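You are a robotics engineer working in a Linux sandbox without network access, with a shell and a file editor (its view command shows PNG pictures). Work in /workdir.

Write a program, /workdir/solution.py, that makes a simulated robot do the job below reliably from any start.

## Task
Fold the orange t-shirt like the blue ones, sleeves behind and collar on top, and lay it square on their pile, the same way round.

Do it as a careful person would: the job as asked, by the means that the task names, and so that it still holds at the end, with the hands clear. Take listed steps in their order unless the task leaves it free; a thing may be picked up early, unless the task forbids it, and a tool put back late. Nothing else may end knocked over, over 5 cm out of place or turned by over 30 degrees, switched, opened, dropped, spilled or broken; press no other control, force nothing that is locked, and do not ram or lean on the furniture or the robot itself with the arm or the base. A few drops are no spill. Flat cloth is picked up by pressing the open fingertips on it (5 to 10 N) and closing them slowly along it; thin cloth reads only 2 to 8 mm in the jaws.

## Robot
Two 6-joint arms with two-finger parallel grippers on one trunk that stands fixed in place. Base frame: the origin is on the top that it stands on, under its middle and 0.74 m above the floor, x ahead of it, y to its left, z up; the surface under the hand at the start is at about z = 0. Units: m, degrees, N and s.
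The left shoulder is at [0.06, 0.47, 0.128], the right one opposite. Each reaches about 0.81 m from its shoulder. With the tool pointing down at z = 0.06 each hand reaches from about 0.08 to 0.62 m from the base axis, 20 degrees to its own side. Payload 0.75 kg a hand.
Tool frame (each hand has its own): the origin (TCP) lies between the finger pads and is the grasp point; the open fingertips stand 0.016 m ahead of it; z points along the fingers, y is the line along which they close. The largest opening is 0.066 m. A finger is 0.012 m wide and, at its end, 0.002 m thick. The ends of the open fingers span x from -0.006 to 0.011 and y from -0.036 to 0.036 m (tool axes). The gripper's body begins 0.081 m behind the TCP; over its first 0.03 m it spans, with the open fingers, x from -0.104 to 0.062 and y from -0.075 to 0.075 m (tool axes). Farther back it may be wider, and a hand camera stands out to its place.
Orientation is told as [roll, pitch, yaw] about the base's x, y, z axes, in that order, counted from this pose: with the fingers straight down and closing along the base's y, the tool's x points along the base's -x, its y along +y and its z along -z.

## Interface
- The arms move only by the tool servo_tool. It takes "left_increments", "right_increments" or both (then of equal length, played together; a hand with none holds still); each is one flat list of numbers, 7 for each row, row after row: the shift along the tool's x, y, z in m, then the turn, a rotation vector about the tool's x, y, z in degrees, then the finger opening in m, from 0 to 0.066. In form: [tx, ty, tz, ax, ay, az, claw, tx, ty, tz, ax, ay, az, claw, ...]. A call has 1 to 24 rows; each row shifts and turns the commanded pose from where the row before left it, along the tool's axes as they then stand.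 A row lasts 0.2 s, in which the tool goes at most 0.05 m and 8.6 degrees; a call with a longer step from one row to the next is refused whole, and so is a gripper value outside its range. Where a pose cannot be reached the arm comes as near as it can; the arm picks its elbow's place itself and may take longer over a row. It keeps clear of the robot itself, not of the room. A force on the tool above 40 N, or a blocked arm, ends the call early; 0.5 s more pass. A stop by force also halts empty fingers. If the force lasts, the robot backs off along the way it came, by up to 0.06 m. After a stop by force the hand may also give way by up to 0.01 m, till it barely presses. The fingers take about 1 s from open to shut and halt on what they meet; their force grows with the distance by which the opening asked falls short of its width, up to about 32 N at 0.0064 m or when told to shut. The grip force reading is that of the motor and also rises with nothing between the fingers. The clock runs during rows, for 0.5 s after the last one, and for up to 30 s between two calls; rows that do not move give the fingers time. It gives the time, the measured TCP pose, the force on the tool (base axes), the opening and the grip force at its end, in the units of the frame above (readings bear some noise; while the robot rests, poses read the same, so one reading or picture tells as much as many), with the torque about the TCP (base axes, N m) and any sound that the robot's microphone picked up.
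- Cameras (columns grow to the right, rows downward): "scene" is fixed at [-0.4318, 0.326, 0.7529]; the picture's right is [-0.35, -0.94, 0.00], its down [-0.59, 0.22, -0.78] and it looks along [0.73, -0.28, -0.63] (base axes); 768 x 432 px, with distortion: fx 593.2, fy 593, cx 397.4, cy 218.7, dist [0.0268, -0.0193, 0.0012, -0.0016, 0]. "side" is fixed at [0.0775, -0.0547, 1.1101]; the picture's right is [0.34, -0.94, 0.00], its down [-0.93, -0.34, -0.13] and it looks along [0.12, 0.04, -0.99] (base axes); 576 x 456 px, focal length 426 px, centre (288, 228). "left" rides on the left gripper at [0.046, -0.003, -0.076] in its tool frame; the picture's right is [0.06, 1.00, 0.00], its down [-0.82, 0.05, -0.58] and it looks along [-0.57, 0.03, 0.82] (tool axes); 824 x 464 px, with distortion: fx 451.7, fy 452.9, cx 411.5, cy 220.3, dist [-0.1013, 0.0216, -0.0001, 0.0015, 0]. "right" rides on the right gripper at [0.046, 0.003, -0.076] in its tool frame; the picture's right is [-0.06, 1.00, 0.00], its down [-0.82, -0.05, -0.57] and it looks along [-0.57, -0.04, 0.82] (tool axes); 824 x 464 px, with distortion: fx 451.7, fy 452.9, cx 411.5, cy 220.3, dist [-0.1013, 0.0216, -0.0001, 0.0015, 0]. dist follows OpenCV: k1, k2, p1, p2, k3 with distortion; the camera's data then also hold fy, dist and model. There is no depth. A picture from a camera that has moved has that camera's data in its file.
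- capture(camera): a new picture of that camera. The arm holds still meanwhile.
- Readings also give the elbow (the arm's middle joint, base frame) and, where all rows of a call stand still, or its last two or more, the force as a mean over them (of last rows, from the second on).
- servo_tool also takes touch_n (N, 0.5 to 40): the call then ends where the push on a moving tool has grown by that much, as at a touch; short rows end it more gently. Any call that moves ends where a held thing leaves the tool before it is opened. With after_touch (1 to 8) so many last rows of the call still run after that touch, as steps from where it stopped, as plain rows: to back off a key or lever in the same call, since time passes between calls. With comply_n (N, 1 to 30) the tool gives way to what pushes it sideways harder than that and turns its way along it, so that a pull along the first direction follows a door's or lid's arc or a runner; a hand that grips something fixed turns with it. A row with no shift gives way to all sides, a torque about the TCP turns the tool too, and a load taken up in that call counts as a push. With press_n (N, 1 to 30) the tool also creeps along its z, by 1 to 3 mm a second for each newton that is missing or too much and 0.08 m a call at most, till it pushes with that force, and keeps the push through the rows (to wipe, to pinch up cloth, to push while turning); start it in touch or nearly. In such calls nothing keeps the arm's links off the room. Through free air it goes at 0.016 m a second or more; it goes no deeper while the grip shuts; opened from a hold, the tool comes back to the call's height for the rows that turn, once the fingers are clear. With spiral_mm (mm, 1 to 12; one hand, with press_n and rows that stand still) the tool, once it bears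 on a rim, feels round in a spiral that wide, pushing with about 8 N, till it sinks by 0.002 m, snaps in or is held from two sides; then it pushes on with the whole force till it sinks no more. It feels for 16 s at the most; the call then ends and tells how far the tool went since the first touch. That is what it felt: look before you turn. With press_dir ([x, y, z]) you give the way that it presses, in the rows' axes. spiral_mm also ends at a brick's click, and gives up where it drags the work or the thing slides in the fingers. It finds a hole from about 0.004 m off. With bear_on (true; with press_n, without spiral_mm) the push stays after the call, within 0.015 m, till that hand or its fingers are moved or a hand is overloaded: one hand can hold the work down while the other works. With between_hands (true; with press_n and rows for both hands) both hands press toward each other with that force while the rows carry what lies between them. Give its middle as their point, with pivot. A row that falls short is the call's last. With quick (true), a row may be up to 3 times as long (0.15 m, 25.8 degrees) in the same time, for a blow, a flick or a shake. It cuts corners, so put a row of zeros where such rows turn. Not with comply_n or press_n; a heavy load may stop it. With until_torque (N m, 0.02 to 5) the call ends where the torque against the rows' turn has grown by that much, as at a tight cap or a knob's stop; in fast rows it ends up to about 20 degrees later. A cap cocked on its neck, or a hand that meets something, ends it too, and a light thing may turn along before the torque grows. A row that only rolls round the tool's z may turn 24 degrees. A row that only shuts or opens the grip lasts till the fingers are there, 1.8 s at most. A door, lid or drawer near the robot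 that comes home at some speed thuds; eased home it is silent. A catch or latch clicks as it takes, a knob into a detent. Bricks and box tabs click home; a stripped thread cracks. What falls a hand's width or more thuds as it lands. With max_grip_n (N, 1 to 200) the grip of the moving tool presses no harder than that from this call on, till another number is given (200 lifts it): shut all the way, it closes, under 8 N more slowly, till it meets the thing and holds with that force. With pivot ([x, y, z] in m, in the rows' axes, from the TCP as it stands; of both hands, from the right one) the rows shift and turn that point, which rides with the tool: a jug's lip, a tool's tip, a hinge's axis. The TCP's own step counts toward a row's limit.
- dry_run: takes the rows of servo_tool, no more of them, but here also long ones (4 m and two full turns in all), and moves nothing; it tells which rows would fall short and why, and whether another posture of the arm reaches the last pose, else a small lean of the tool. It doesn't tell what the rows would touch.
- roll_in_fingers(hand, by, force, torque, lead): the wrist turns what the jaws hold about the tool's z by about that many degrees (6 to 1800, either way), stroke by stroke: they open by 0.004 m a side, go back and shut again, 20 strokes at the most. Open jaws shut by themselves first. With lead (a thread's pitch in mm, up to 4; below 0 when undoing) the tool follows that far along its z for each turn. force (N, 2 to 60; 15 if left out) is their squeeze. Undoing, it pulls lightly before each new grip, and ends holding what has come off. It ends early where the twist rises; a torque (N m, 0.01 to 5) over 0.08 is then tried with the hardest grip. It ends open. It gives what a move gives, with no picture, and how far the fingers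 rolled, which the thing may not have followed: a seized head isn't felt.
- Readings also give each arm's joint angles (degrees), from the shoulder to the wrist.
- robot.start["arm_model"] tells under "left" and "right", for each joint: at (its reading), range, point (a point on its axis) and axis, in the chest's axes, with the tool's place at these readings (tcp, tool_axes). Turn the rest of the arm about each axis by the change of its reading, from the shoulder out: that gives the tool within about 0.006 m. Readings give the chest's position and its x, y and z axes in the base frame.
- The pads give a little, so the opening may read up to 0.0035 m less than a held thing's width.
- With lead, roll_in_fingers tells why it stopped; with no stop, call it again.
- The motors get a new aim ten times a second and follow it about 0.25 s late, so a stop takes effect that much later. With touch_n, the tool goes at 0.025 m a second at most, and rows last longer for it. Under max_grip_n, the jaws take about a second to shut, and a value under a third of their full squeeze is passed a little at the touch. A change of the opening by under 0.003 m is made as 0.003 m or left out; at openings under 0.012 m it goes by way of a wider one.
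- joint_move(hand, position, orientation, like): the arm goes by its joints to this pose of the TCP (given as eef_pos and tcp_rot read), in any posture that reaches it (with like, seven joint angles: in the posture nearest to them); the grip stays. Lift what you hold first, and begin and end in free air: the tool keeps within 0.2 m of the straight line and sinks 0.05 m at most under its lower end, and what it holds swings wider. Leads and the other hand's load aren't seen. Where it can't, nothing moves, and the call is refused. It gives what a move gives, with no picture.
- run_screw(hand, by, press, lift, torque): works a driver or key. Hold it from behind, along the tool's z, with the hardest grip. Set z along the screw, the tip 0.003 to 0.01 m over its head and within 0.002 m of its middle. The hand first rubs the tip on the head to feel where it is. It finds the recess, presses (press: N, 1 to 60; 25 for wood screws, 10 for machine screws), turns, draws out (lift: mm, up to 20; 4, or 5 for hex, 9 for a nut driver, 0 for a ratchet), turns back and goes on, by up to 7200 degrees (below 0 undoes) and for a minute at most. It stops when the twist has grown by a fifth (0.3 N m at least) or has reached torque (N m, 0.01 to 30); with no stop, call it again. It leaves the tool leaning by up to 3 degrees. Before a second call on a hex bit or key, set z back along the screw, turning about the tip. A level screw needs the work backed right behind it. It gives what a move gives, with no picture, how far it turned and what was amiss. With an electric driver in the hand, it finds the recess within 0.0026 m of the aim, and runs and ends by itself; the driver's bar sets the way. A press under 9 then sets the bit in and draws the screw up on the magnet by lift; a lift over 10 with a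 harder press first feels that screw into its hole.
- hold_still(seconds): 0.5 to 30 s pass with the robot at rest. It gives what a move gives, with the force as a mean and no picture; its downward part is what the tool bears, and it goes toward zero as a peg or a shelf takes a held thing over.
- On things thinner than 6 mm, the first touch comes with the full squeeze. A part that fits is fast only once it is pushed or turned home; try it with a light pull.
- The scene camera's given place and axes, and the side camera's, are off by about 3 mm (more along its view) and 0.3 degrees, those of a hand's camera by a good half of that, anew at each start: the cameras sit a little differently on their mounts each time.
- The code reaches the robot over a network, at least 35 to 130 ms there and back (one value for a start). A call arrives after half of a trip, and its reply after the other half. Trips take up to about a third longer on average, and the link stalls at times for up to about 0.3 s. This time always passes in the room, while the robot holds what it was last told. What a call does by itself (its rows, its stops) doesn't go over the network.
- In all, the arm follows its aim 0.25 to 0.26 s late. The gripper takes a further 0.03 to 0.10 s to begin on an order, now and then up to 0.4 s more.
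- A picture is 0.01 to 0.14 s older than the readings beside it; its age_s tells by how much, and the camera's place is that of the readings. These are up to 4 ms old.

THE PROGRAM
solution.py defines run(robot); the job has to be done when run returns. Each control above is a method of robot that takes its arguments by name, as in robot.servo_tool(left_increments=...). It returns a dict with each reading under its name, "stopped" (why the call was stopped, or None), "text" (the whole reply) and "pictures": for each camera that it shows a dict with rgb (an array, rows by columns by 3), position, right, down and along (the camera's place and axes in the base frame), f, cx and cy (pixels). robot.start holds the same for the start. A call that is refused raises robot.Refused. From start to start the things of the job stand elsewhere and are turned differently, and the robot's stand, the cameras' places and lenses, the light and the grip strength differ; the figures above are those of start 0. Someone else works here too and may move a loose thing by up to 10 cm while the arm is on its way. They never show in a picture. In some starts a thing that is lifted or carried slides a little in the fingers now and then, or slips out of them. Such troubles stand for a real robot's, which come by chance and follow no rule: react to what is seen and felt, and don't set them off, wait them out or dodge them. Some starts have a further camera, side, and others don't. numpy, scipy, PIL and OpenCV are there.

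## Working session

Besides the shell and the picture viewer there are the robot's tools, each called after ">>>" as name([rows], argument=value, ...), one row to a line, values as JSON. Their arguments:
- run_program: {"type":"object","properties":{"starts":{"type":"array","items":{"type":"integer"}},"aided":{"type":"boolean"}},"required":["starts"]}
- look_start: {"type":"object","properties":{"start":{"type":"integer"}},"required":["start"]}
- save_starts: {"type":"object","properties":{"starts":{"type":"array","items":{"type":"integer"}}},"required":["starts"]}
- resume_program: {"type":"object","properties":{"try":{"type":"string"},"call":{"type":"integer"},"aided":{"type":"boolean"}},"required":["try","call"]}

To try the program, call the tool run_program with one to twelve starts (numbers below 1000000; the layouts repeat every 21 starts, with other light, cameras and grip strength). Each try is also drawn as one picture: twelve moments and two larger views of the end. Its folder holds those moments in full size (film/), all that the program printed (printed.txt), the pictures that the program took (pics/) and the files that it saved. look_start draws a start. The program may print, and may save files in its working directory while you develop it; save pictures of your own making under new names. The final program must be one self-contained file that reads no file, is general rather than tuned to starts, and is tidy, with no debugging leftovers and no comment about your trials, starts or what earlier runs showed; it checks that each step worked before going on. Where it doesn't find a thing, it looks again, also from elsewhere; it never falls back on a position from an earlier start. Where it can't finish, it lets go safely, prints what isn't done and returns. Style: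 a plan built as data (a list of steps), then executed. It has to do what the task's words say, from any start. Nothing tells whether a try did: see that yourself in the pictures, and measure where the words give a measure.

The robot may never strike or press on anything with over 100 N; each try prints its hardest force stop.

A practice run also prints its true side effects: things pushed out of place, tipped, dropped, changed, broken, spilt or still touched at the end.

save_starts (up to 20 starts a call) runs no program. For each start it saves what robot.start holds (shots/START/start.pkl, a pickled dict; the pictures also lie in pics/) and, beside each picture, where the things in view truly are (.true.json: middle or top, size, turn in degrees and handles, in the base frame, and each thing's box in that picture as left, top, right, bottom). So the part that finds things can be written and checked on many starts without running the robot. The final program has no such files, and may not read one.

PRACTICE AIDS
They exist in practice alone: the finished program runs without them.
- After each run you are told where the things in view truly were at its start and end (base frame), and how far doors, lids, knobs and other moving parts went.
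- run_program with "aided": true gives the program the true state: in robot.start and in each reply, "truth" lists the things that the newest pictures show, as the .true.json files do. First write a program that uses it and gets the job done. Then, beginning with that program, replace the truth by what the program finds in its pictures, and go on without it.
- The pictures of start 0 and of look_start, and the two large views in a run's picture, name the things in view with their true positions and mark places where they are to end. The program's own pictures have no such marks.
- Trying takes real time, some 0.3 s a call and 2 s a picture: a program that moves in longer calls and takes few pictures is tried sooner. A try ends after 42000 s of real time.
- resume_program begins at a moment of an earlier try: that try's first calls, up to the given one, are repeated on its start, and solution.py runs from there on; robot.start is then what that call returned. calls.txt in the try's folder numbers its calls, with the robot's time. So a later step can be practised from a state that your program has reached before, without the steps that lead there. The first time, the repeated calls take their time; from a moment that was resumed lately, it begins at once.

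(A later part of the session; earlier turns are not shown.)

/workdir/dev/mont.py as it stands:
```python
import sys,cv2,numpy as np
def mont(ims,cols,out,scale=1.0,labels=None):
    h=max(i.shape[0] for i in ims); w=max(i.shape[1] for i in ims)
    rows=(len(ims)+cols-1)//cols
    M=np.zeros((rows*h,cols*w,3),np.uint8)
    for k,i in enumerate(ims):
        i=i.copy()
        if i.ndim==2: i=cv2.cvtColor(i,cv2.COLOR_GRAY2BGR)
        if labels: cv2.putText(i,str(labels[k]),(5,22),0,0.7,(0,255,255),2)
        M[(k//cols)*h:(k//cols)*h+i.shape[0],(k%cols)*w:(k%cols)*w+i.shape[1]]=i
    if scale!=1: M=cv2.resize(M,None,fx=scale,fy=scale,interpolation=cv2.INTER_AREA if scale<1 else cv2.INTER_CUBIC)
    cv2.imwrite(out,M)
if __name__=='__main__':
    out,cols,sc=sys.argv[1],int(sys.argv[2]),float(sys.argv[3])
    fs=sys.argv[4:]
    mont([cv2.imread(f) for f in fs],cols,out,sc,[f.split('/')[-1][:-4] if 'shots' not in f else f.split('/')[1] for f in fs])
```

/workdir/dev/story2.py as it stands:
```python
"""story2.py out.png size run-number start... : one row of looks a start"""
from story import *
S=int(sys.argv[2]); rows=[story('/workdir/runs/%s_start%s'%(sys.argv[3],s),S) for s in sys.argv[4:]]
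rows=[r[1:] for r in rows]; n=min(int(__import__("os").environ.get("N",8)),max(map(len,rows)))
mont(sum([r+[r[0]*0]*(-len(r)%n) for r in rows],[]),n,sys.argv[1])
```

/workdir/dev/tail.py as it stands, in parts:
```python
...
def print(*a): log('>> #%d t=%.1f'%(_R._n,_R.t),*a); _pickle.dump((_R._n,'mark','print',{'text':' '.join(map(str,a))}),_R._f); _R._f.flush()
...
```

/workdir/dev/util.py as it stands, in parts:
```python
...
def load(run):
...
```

View /workdir/view/a.png

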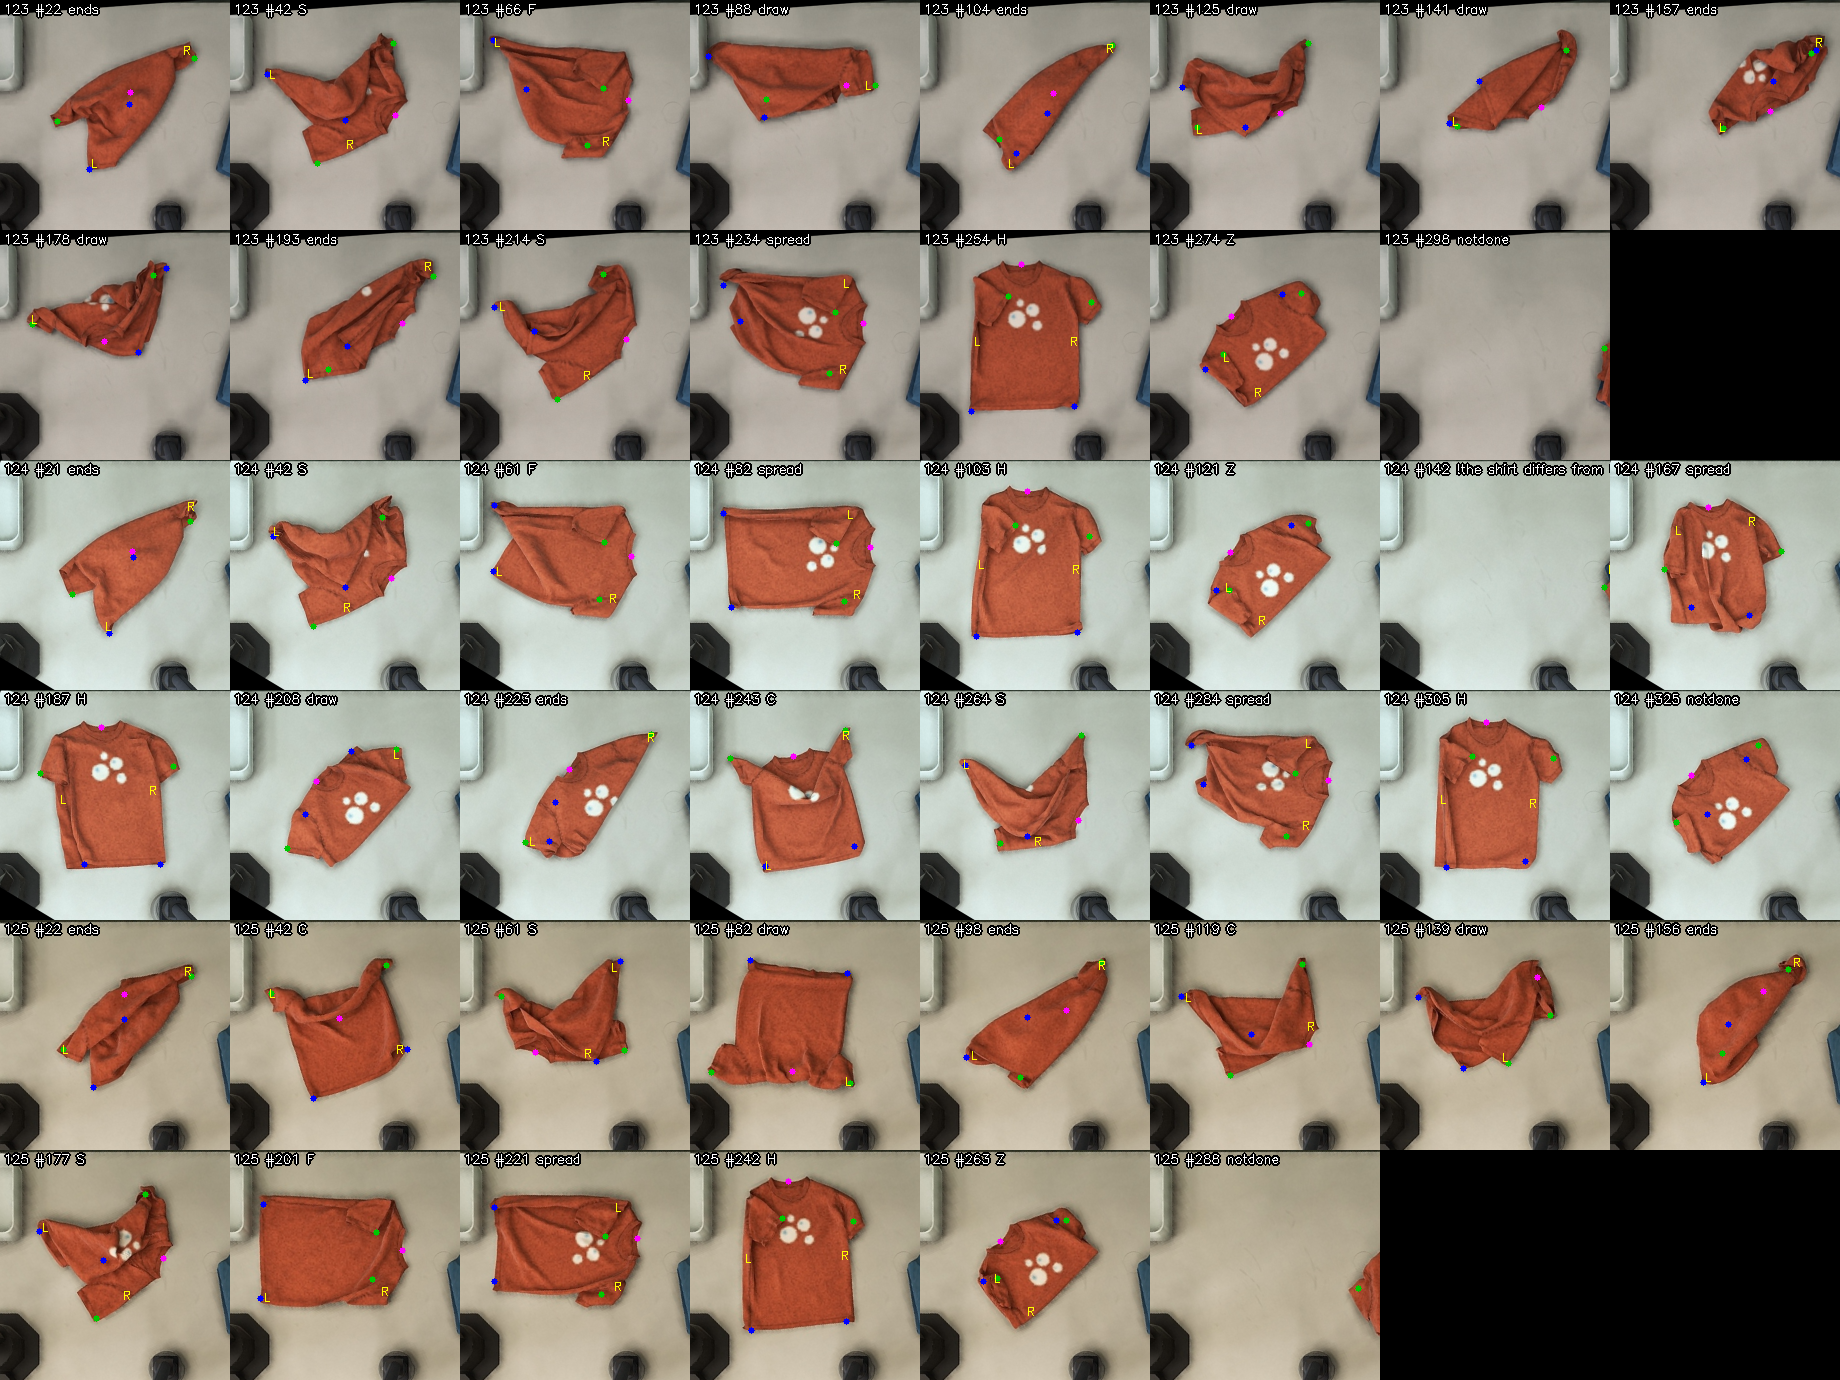

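View /workdir/view/c.png

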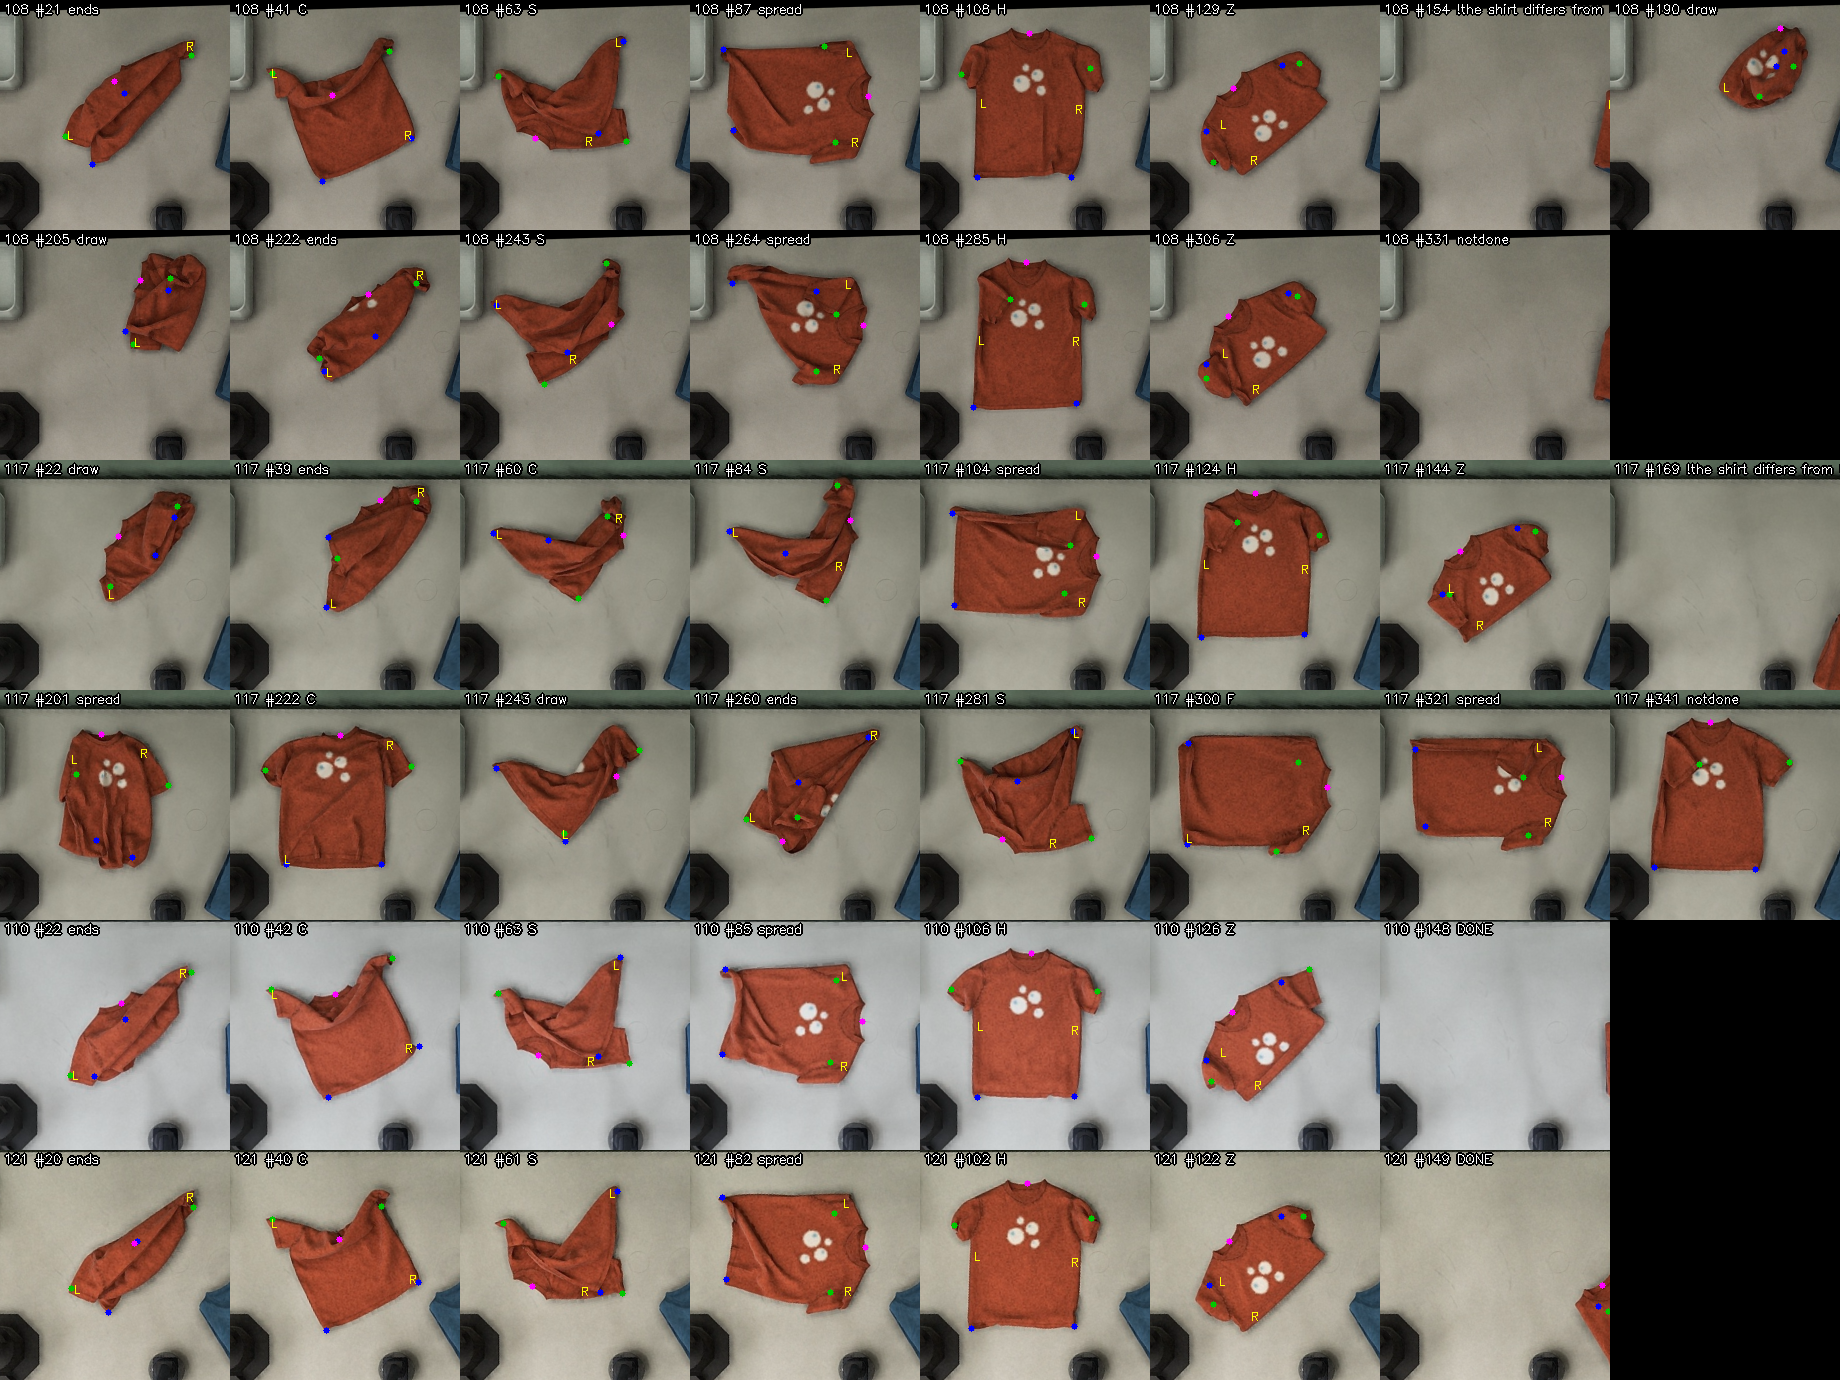

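```bash
cd /workdir && sed -n '/^def shoulders/,/^def spread_frame/p;/^def spread(/,/^def fold_hem/p' src_051/d_job.py; cd dev; python3 story2.py ../view/a.png 168 052 67 68 70 72 74 77 82 83; N=11 python3 story2.py ../view/a.png 168 052 67 68 70 72 74 77 82 83
```

```text
def shoulders(job):
    """The own left and right shoulder of a shirt that was laid flat, whichever face is up."""
    outline = job.shirt.neck(job.left_at.get("neck", np.inf))
    if outline is None:
        return None
    steps = round(0.15 / OUTLINE_STEP)
    left, right = (job.shirt.inside(outline[i], 0.021) for i in (steps, -steps))
    chest = Frame(outline[0], -1j * unit(left - right))(PRINT)
    if np.sum(abs(job.shirt.white - chest) < 0.08) * CELL ** 2 < 0.0006:
        left, right = right, left
    return (left, right) if abs(left - right) > 0.19 and abs(line_direction(left - right) - 90) < 118 else None


def spread_frame(job):
def spread(job, shoulders):
    start, end = 0.115 + 0.18j, 0.485 + 0.18j
    hold = Hold(job.arms, job.pinch([pair(*shoulders, WORK_MIDDLE, 90)]))
    hold.length = max(hold.length, 0.24) + 0.02
    return {**lay_flat(job, hold, start, end, 0.38), "neck": end + 0.05}


def fold_hem_behind(job, found):
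```

View /workdir/view/a.png

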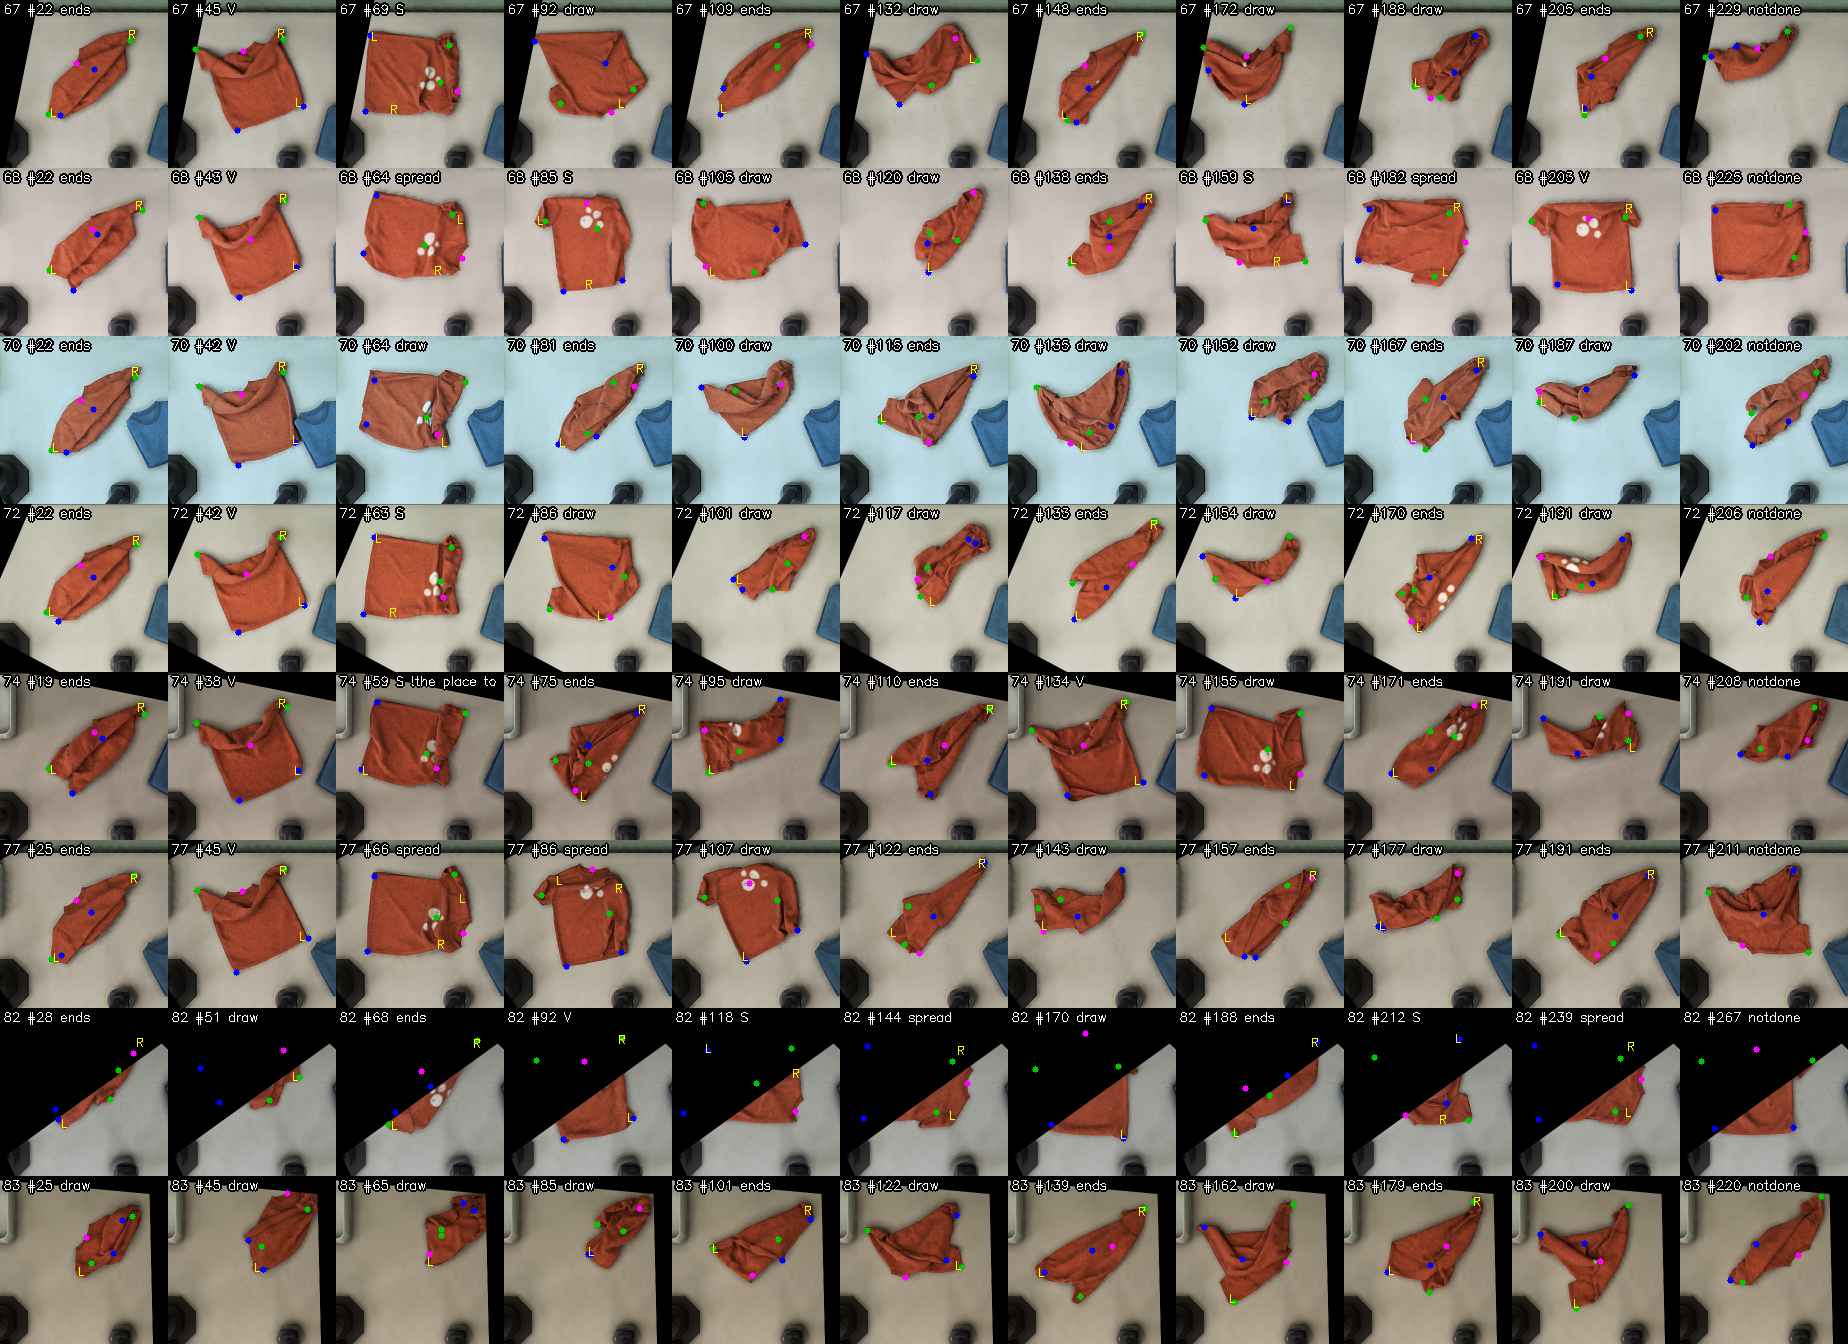

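```bash
cd /workdir/dev
cat > t26.py <<'E'
from util import *
import glob
for run in sorted(glob.glob('/workdir/runs/'+sys.argv[1]+'*')):
    prev={}; step=''
    for n,name,kw,d in load(run):
        if name=='mark':
            if kw=='print' and not d['text'].startswith(' '): step=d['text']
            continue
        for o in d.get('truth') or []:
            if 'orange' in o['name'] or ('blue' in o['name'] and o['centre'][2]<.02): continue
            p=np.r_[o['centre'][:2],o['yaw']/300]; k=o['name'][:12]
            if k in prev and abs(p-prev[k]).max()>.002: print(run[-3:],n,step,k,np.round((p-prev[k])*[1000,1000,300]))
            prev[k]=p
E
python3 t26.py 061; grep -A14 'take it back' ../runs/061_start10[58]/log.txt | grep -E 'press|lost|shift|take' | cut -c20-200; grep -B3 -A3 -E 'surveyed|not in sight' ../runs/061_start{105,111,116}/log.txt | cut -c20-160 | head -40
```

```text
105 211 take it back off the pile folded blue  [ 0.  0. -1.]
105 214 take it back off the pile folded blue  [-1. -1. -2.]
105 215 take it back off the pile folded blue  [-2.  2. -1.]
105 226 take it back off the pile folded blue  [-1. -1. -1.]
105 253 take it back off the pile folded blue  [-2.  2. -1.]
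105 254 take it back off the pile folded blue  [-2.  2. -1.]
108 169 take it back off the pile folded blue  [ 0.  0. -1.]
108 175 take it back off the pile folded blue  [-1.  0. -1.]
108 178 take it back off the pile folded blue  [-2. -4. -2.]
112 254 fold the hem behind folded blue  [-4. -5.  0.]
112 256 fold the hem behind folded blue  [-1. -4.  0.]
112 257 fold the hem behind folded blue  [-4. -6. -1.]
117 181 take it back off the pile folded blue  [ 0.  0. -1.]
117 187 take it back off the pile folded blue  [ 0.  0. -1.]
117 188 take it back off the pile folded blue  [-3. -2.  2.]
117 189 take it back off the pile folded blue  [-1. -3. -4.]
123 79 turn it over shallow wash [ 3. 11.  0.]
123 81 turn it over shallow wash [2. 4. 1.]
5/log.txt:>> #199 t=274.1 take it back off the pile
5/log.txt-    shift (4-8j) agree 0.94
5/log.txt-    shift (-6-12j) agree 0.88
5/log.txt-    press #213 t=286.5 left [ 0.37  -0.164  0.047] [ 44. -23. -21.] err [ 2.  1. 16.] F [-0.3, 3.0, 10.0] op 0.0307 0.8
5/log.txt-    press #213 t=286.5 right [ 0.344 -0.326  0.044] [18. 25. 52.] err [ 0. -1.  8.] F [1.3, -0.2, 9.7] op 0.0307 0.3
5/log.txt-    press #222 t=299.1 left [ 0.367 -0.162  0.005] [ 42. -23. -22.] err [-1.  4.  6.] F [4.0, -2.3, 5.5] op 0.0 16.7
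5/log.txt-    lost #225 t=302.6 left [ 0.365 -0.16   0.006] [ 41. -23. -22.] err [ -3.   6. -14.] F [-6.6, 12.2, -1.4] op 0.0 15.6
5/log.txt-    lost #225 t=302.6 right [ 0.338 -0.329  0.054] [16. 25. 52.] err [-5. -3. -0.] F [0.3, -0.7, -3.5] op 0.0033 5.6
5/log.txt:>> #237 t=318.9 take it back off the pile
5/log.txt-    shift (4+10j) agree 0.90
5/log.txt-    shift (-6-6j) agree 0.90
5/log.txt-    press #252 t=331.6 left [ 0.367 -0.15   0.005] [ 42. -25. -25.] err [-4.  1.  6.] F [2.8, -2.0, 4.7] op 0.0329 0.1
5/log.txt-    press #252 t=331.6 right [ 0.334 -0.321  0.049] [20. 23. 48.] err [1. 1. 8.] F [-1.6, -0.7, 12.7] op 0.0322 0.9
5/log.txt-    press #261 t=344.8 left [ 0.369 -0.149  0.005] [ 42. -25. -25.] err [-2.  2.  7.] F [2.4, -1.1, 6.4] op 0.0 16.7
5/log.txt-    lost #264 t=348.3 left [ 0.369 -0.145  0.005] [ 41. -25. -24.] err [ -2.   6. -15.] F [3.1, -3.5, -4.4] op 0.0 15.1
5/log.txt-    lost #264 t=348.3 right [ 0.329 -0.323  0.058] [18. 24. 48.] err [-4. -2. -1.] F [2.1, 0.3, -1.6] op 0.003 20.9
8/log.txt:>> #154 t=206.6 take it back off the pile
8/log.txt-    shift (-4+8j) agree 0.97
8/log.txt-    shift (-2-6j) agree 0.95
8/log.txt-    press #168 t=218.6 left [ 0.328 -0.178  0.042] [ 40. -13. -15.] err [ 2.  1. 11.] F [1.9, -0.5, 7.9] op 0.0308 0.5
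8/log.txt-    press #168 t=218.6 right [ 0.3   -0.329  0.05 ] [22. 21. 42.] err [-1. -0.  9.] F [-1.5, -1.5, 14.4] op 0.0308 1.0
8/log.txt-    press #177 t=230.4 left [ 0.325 -0.176  0.007] [ 39. -13. -15.] err [-0.  3.  7.] F [-3.1, 5.4, 5.8] op 0.0004 0.0
8/log.txt-    lost #180 t=233.6 left [ 0.327 -0.172  0.007] [ 38. -13. -16.] err [  1.   7. -15.] F [2.7, -1.4, -3.9] op 0.0 18.3
8/log.txt-    lost #180 t=233.6 right [ 0.295 -0.331  0.063] [21. 21. 42.] err [-6. -3. -1.] F [-0.4, 0.2, -5.1] op 0.0055 14.5
8/log.txt-    shift (-2-6j) agree 0.98
5/log.txt->> #165 t=220.7 lay it on the pile with the sleeves behind
5/log.txt-    view (0.252-0.213j) (0.46,)
5/log.txt-    view (0.252-0.213j) (0.27,)
5/log.txt:    surveyed (0.269-0.226j) -12.4 ([0.259, -0.218, 0.031], -17.0)
5/log.txt-    shift (4-12j) agree 0.98
5/log.txt-    shift -6j agree 0.96
5/log.txt-#180 t=239.7 real=1737 grips top 0.032 open 0.5

1/log.txt->> #305 t=415.6 lay it on the pile with the sleeves behind
1/log.txt-    view (0.155-0.168j) (0.46,)
1/log.txt-    view (0.155-0.168j) (0.27,)
1/log.txt:>> #310 t=425.1   the blue pile is not in sight
1/log.txt-    view (0.262+0.24j) ()
1/log.txt-#315 t=430.5 real=2607 look top 0.038 open 0.5
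1/log.txt-    pile (0.155-0.168j) -5.7 False err (-2+9j) 1.3
1/log.txt->> #315 t=430.5 lay it on the pile with the sleeves behind
1/log.txt-    view (0.155-0.168j) (0.46,)
1/log.txt-    view (0.155-0.168j) (0.27,)
1/log.txt:>> #320 t=439.9   the blue pile is not in sight
1/log.txt-    view (0.262+0.24j) ()
1/log.txt-#325 t=445.3 real=2619 look top 0.038 open 0.5
1/log.txt-    pile (0.155-0.169j) -4.2 False err (-2+7j) 2.8
1/log.txt->> #325 t=445.3 lay it on the pile with the sleeves behind
1/log.txt-    view (0.155-0.169j) (0.46,)
1/log.txt-    view (0.155-0.169j) (0.27,)
1/log.txt:>> #330 t=454.8   the blue pile is not in sight
1/log.txt-    view (0.262+0.24j) ()
1/log.txt-    view (0.446+0.004j) ()
1/log.txt-#337 t=461.8 real=2632 look top 0.038 open 0.5

6/log.txt->> #336 t=485.2 lay it on the pile with the sleeves behind
6/log.txt-    view (0.251-0.213j) (0.46,)
6/log.txt-    view (0.251-0.213j) (0.27,)
6/log.txt:    surveyed (0.258-0.246j) -26.1 ([0.254, -0.226, 0.031], -25.0)
6/log.txt-    shift (-12+4j) agree 0.97
6/log.txt-    shift (-10+2j) agree 0.98
6/log.txt-#351 t=504.0 real=3768 grips top 0.034 open 0.49
```

```bash
cd /workdir; ls; wc -l src/*.py dev/*.py; ls runs | tail -5
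```

```text
__pycache__
dev
pics
runs
shots
solution.py
src
src_036
src_037
src_038
src_051
src_059
src_061
start0
view
   146 src/a_head.py
   236 src/b_see.py
   384 src/c_arms.py
   443 src/d_job.py
     5 dev/build.py
    38 dev/e10.py
    62 dev/e11.py
     9 dev/e14.py
    12 dev/e15.py
    40 dev/e16.py
    30 dev/e18.py
    40 dev/e20.py
     5 dev/e22.py
    38 dev/e23.py
    25 dev/e24.py
    33 dev/e29.py
    26 dev/e30.py
    43 dev/e31.py
   134 dev/e32.py
   109 dev/e33.py
    37 dev/e8.py
    78 dev/e9.py
     5 dev/ed.py
    26 dev/fake.py
    37 dev/fake2.py
    12 dev/fake3.py
    34 dev/film.py
    15 dev/hang.py
    48 dev/lib0.py
    98 dev/lib1.py
   122 dev/lib2.py
    60 dev/lib3.py
   117 dev/lib4.py
    55 dev/lib5.py
    64 dev/lib6.py
    33 dev/logwrap.py
    30 dev/looks.py
    16 dev/mont.py
     6 dev/noside.py
    43 dev/pack.py
    13 dev/piles.py
    15 dev/pk.py
    12 dev/rs.py
    22 dev/sheet.py
     1 dev/short.py
    30 dev/story.py
     5 dev/story2.py
    17 dev/strip.py
    21 dev/t1.py
    17 dev/t10.py
    16 dev/t11.py
    19 dev/t12.py
    19 dev/t13.py
    11 dev/t14.py
    15 dev/t15.py
    13 dev/t16.py
    11 dev/t17.py
    18 dev/t18.py
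    20 dev/t19.py
    21 dev/t2.py
     8 dev/t20.py
     9 dev/t21.py
    14 dev/t22.py
    14 dev/t23.py
    15 dev/t24.py
     5 dev/t25.py
    13 dev/t26.py
    14 dev/t3.py
    15 dev/t4.py
    17 dev/t5.py
    18 dev/t6.py
    13 dev/t7.py
    11 dev/t8.py
    16 dev/t9.py
    71 dev/tail.py
    33 dev/util.py
    38 dev/zb.py
    46 dev/zc.py
    23 dev/zh.py
    15 dev/zhang.py
    19 dev/zlog.py
    12 dev/zoom.py
    11 dev/zp.py
    16 dev/zq.py
    18 dev/zr.py
    15 dev/zt.py
     6 dev/zv.py
  3615 total
061_start117
061_start121
061_start123
061_start124
061_start125
```

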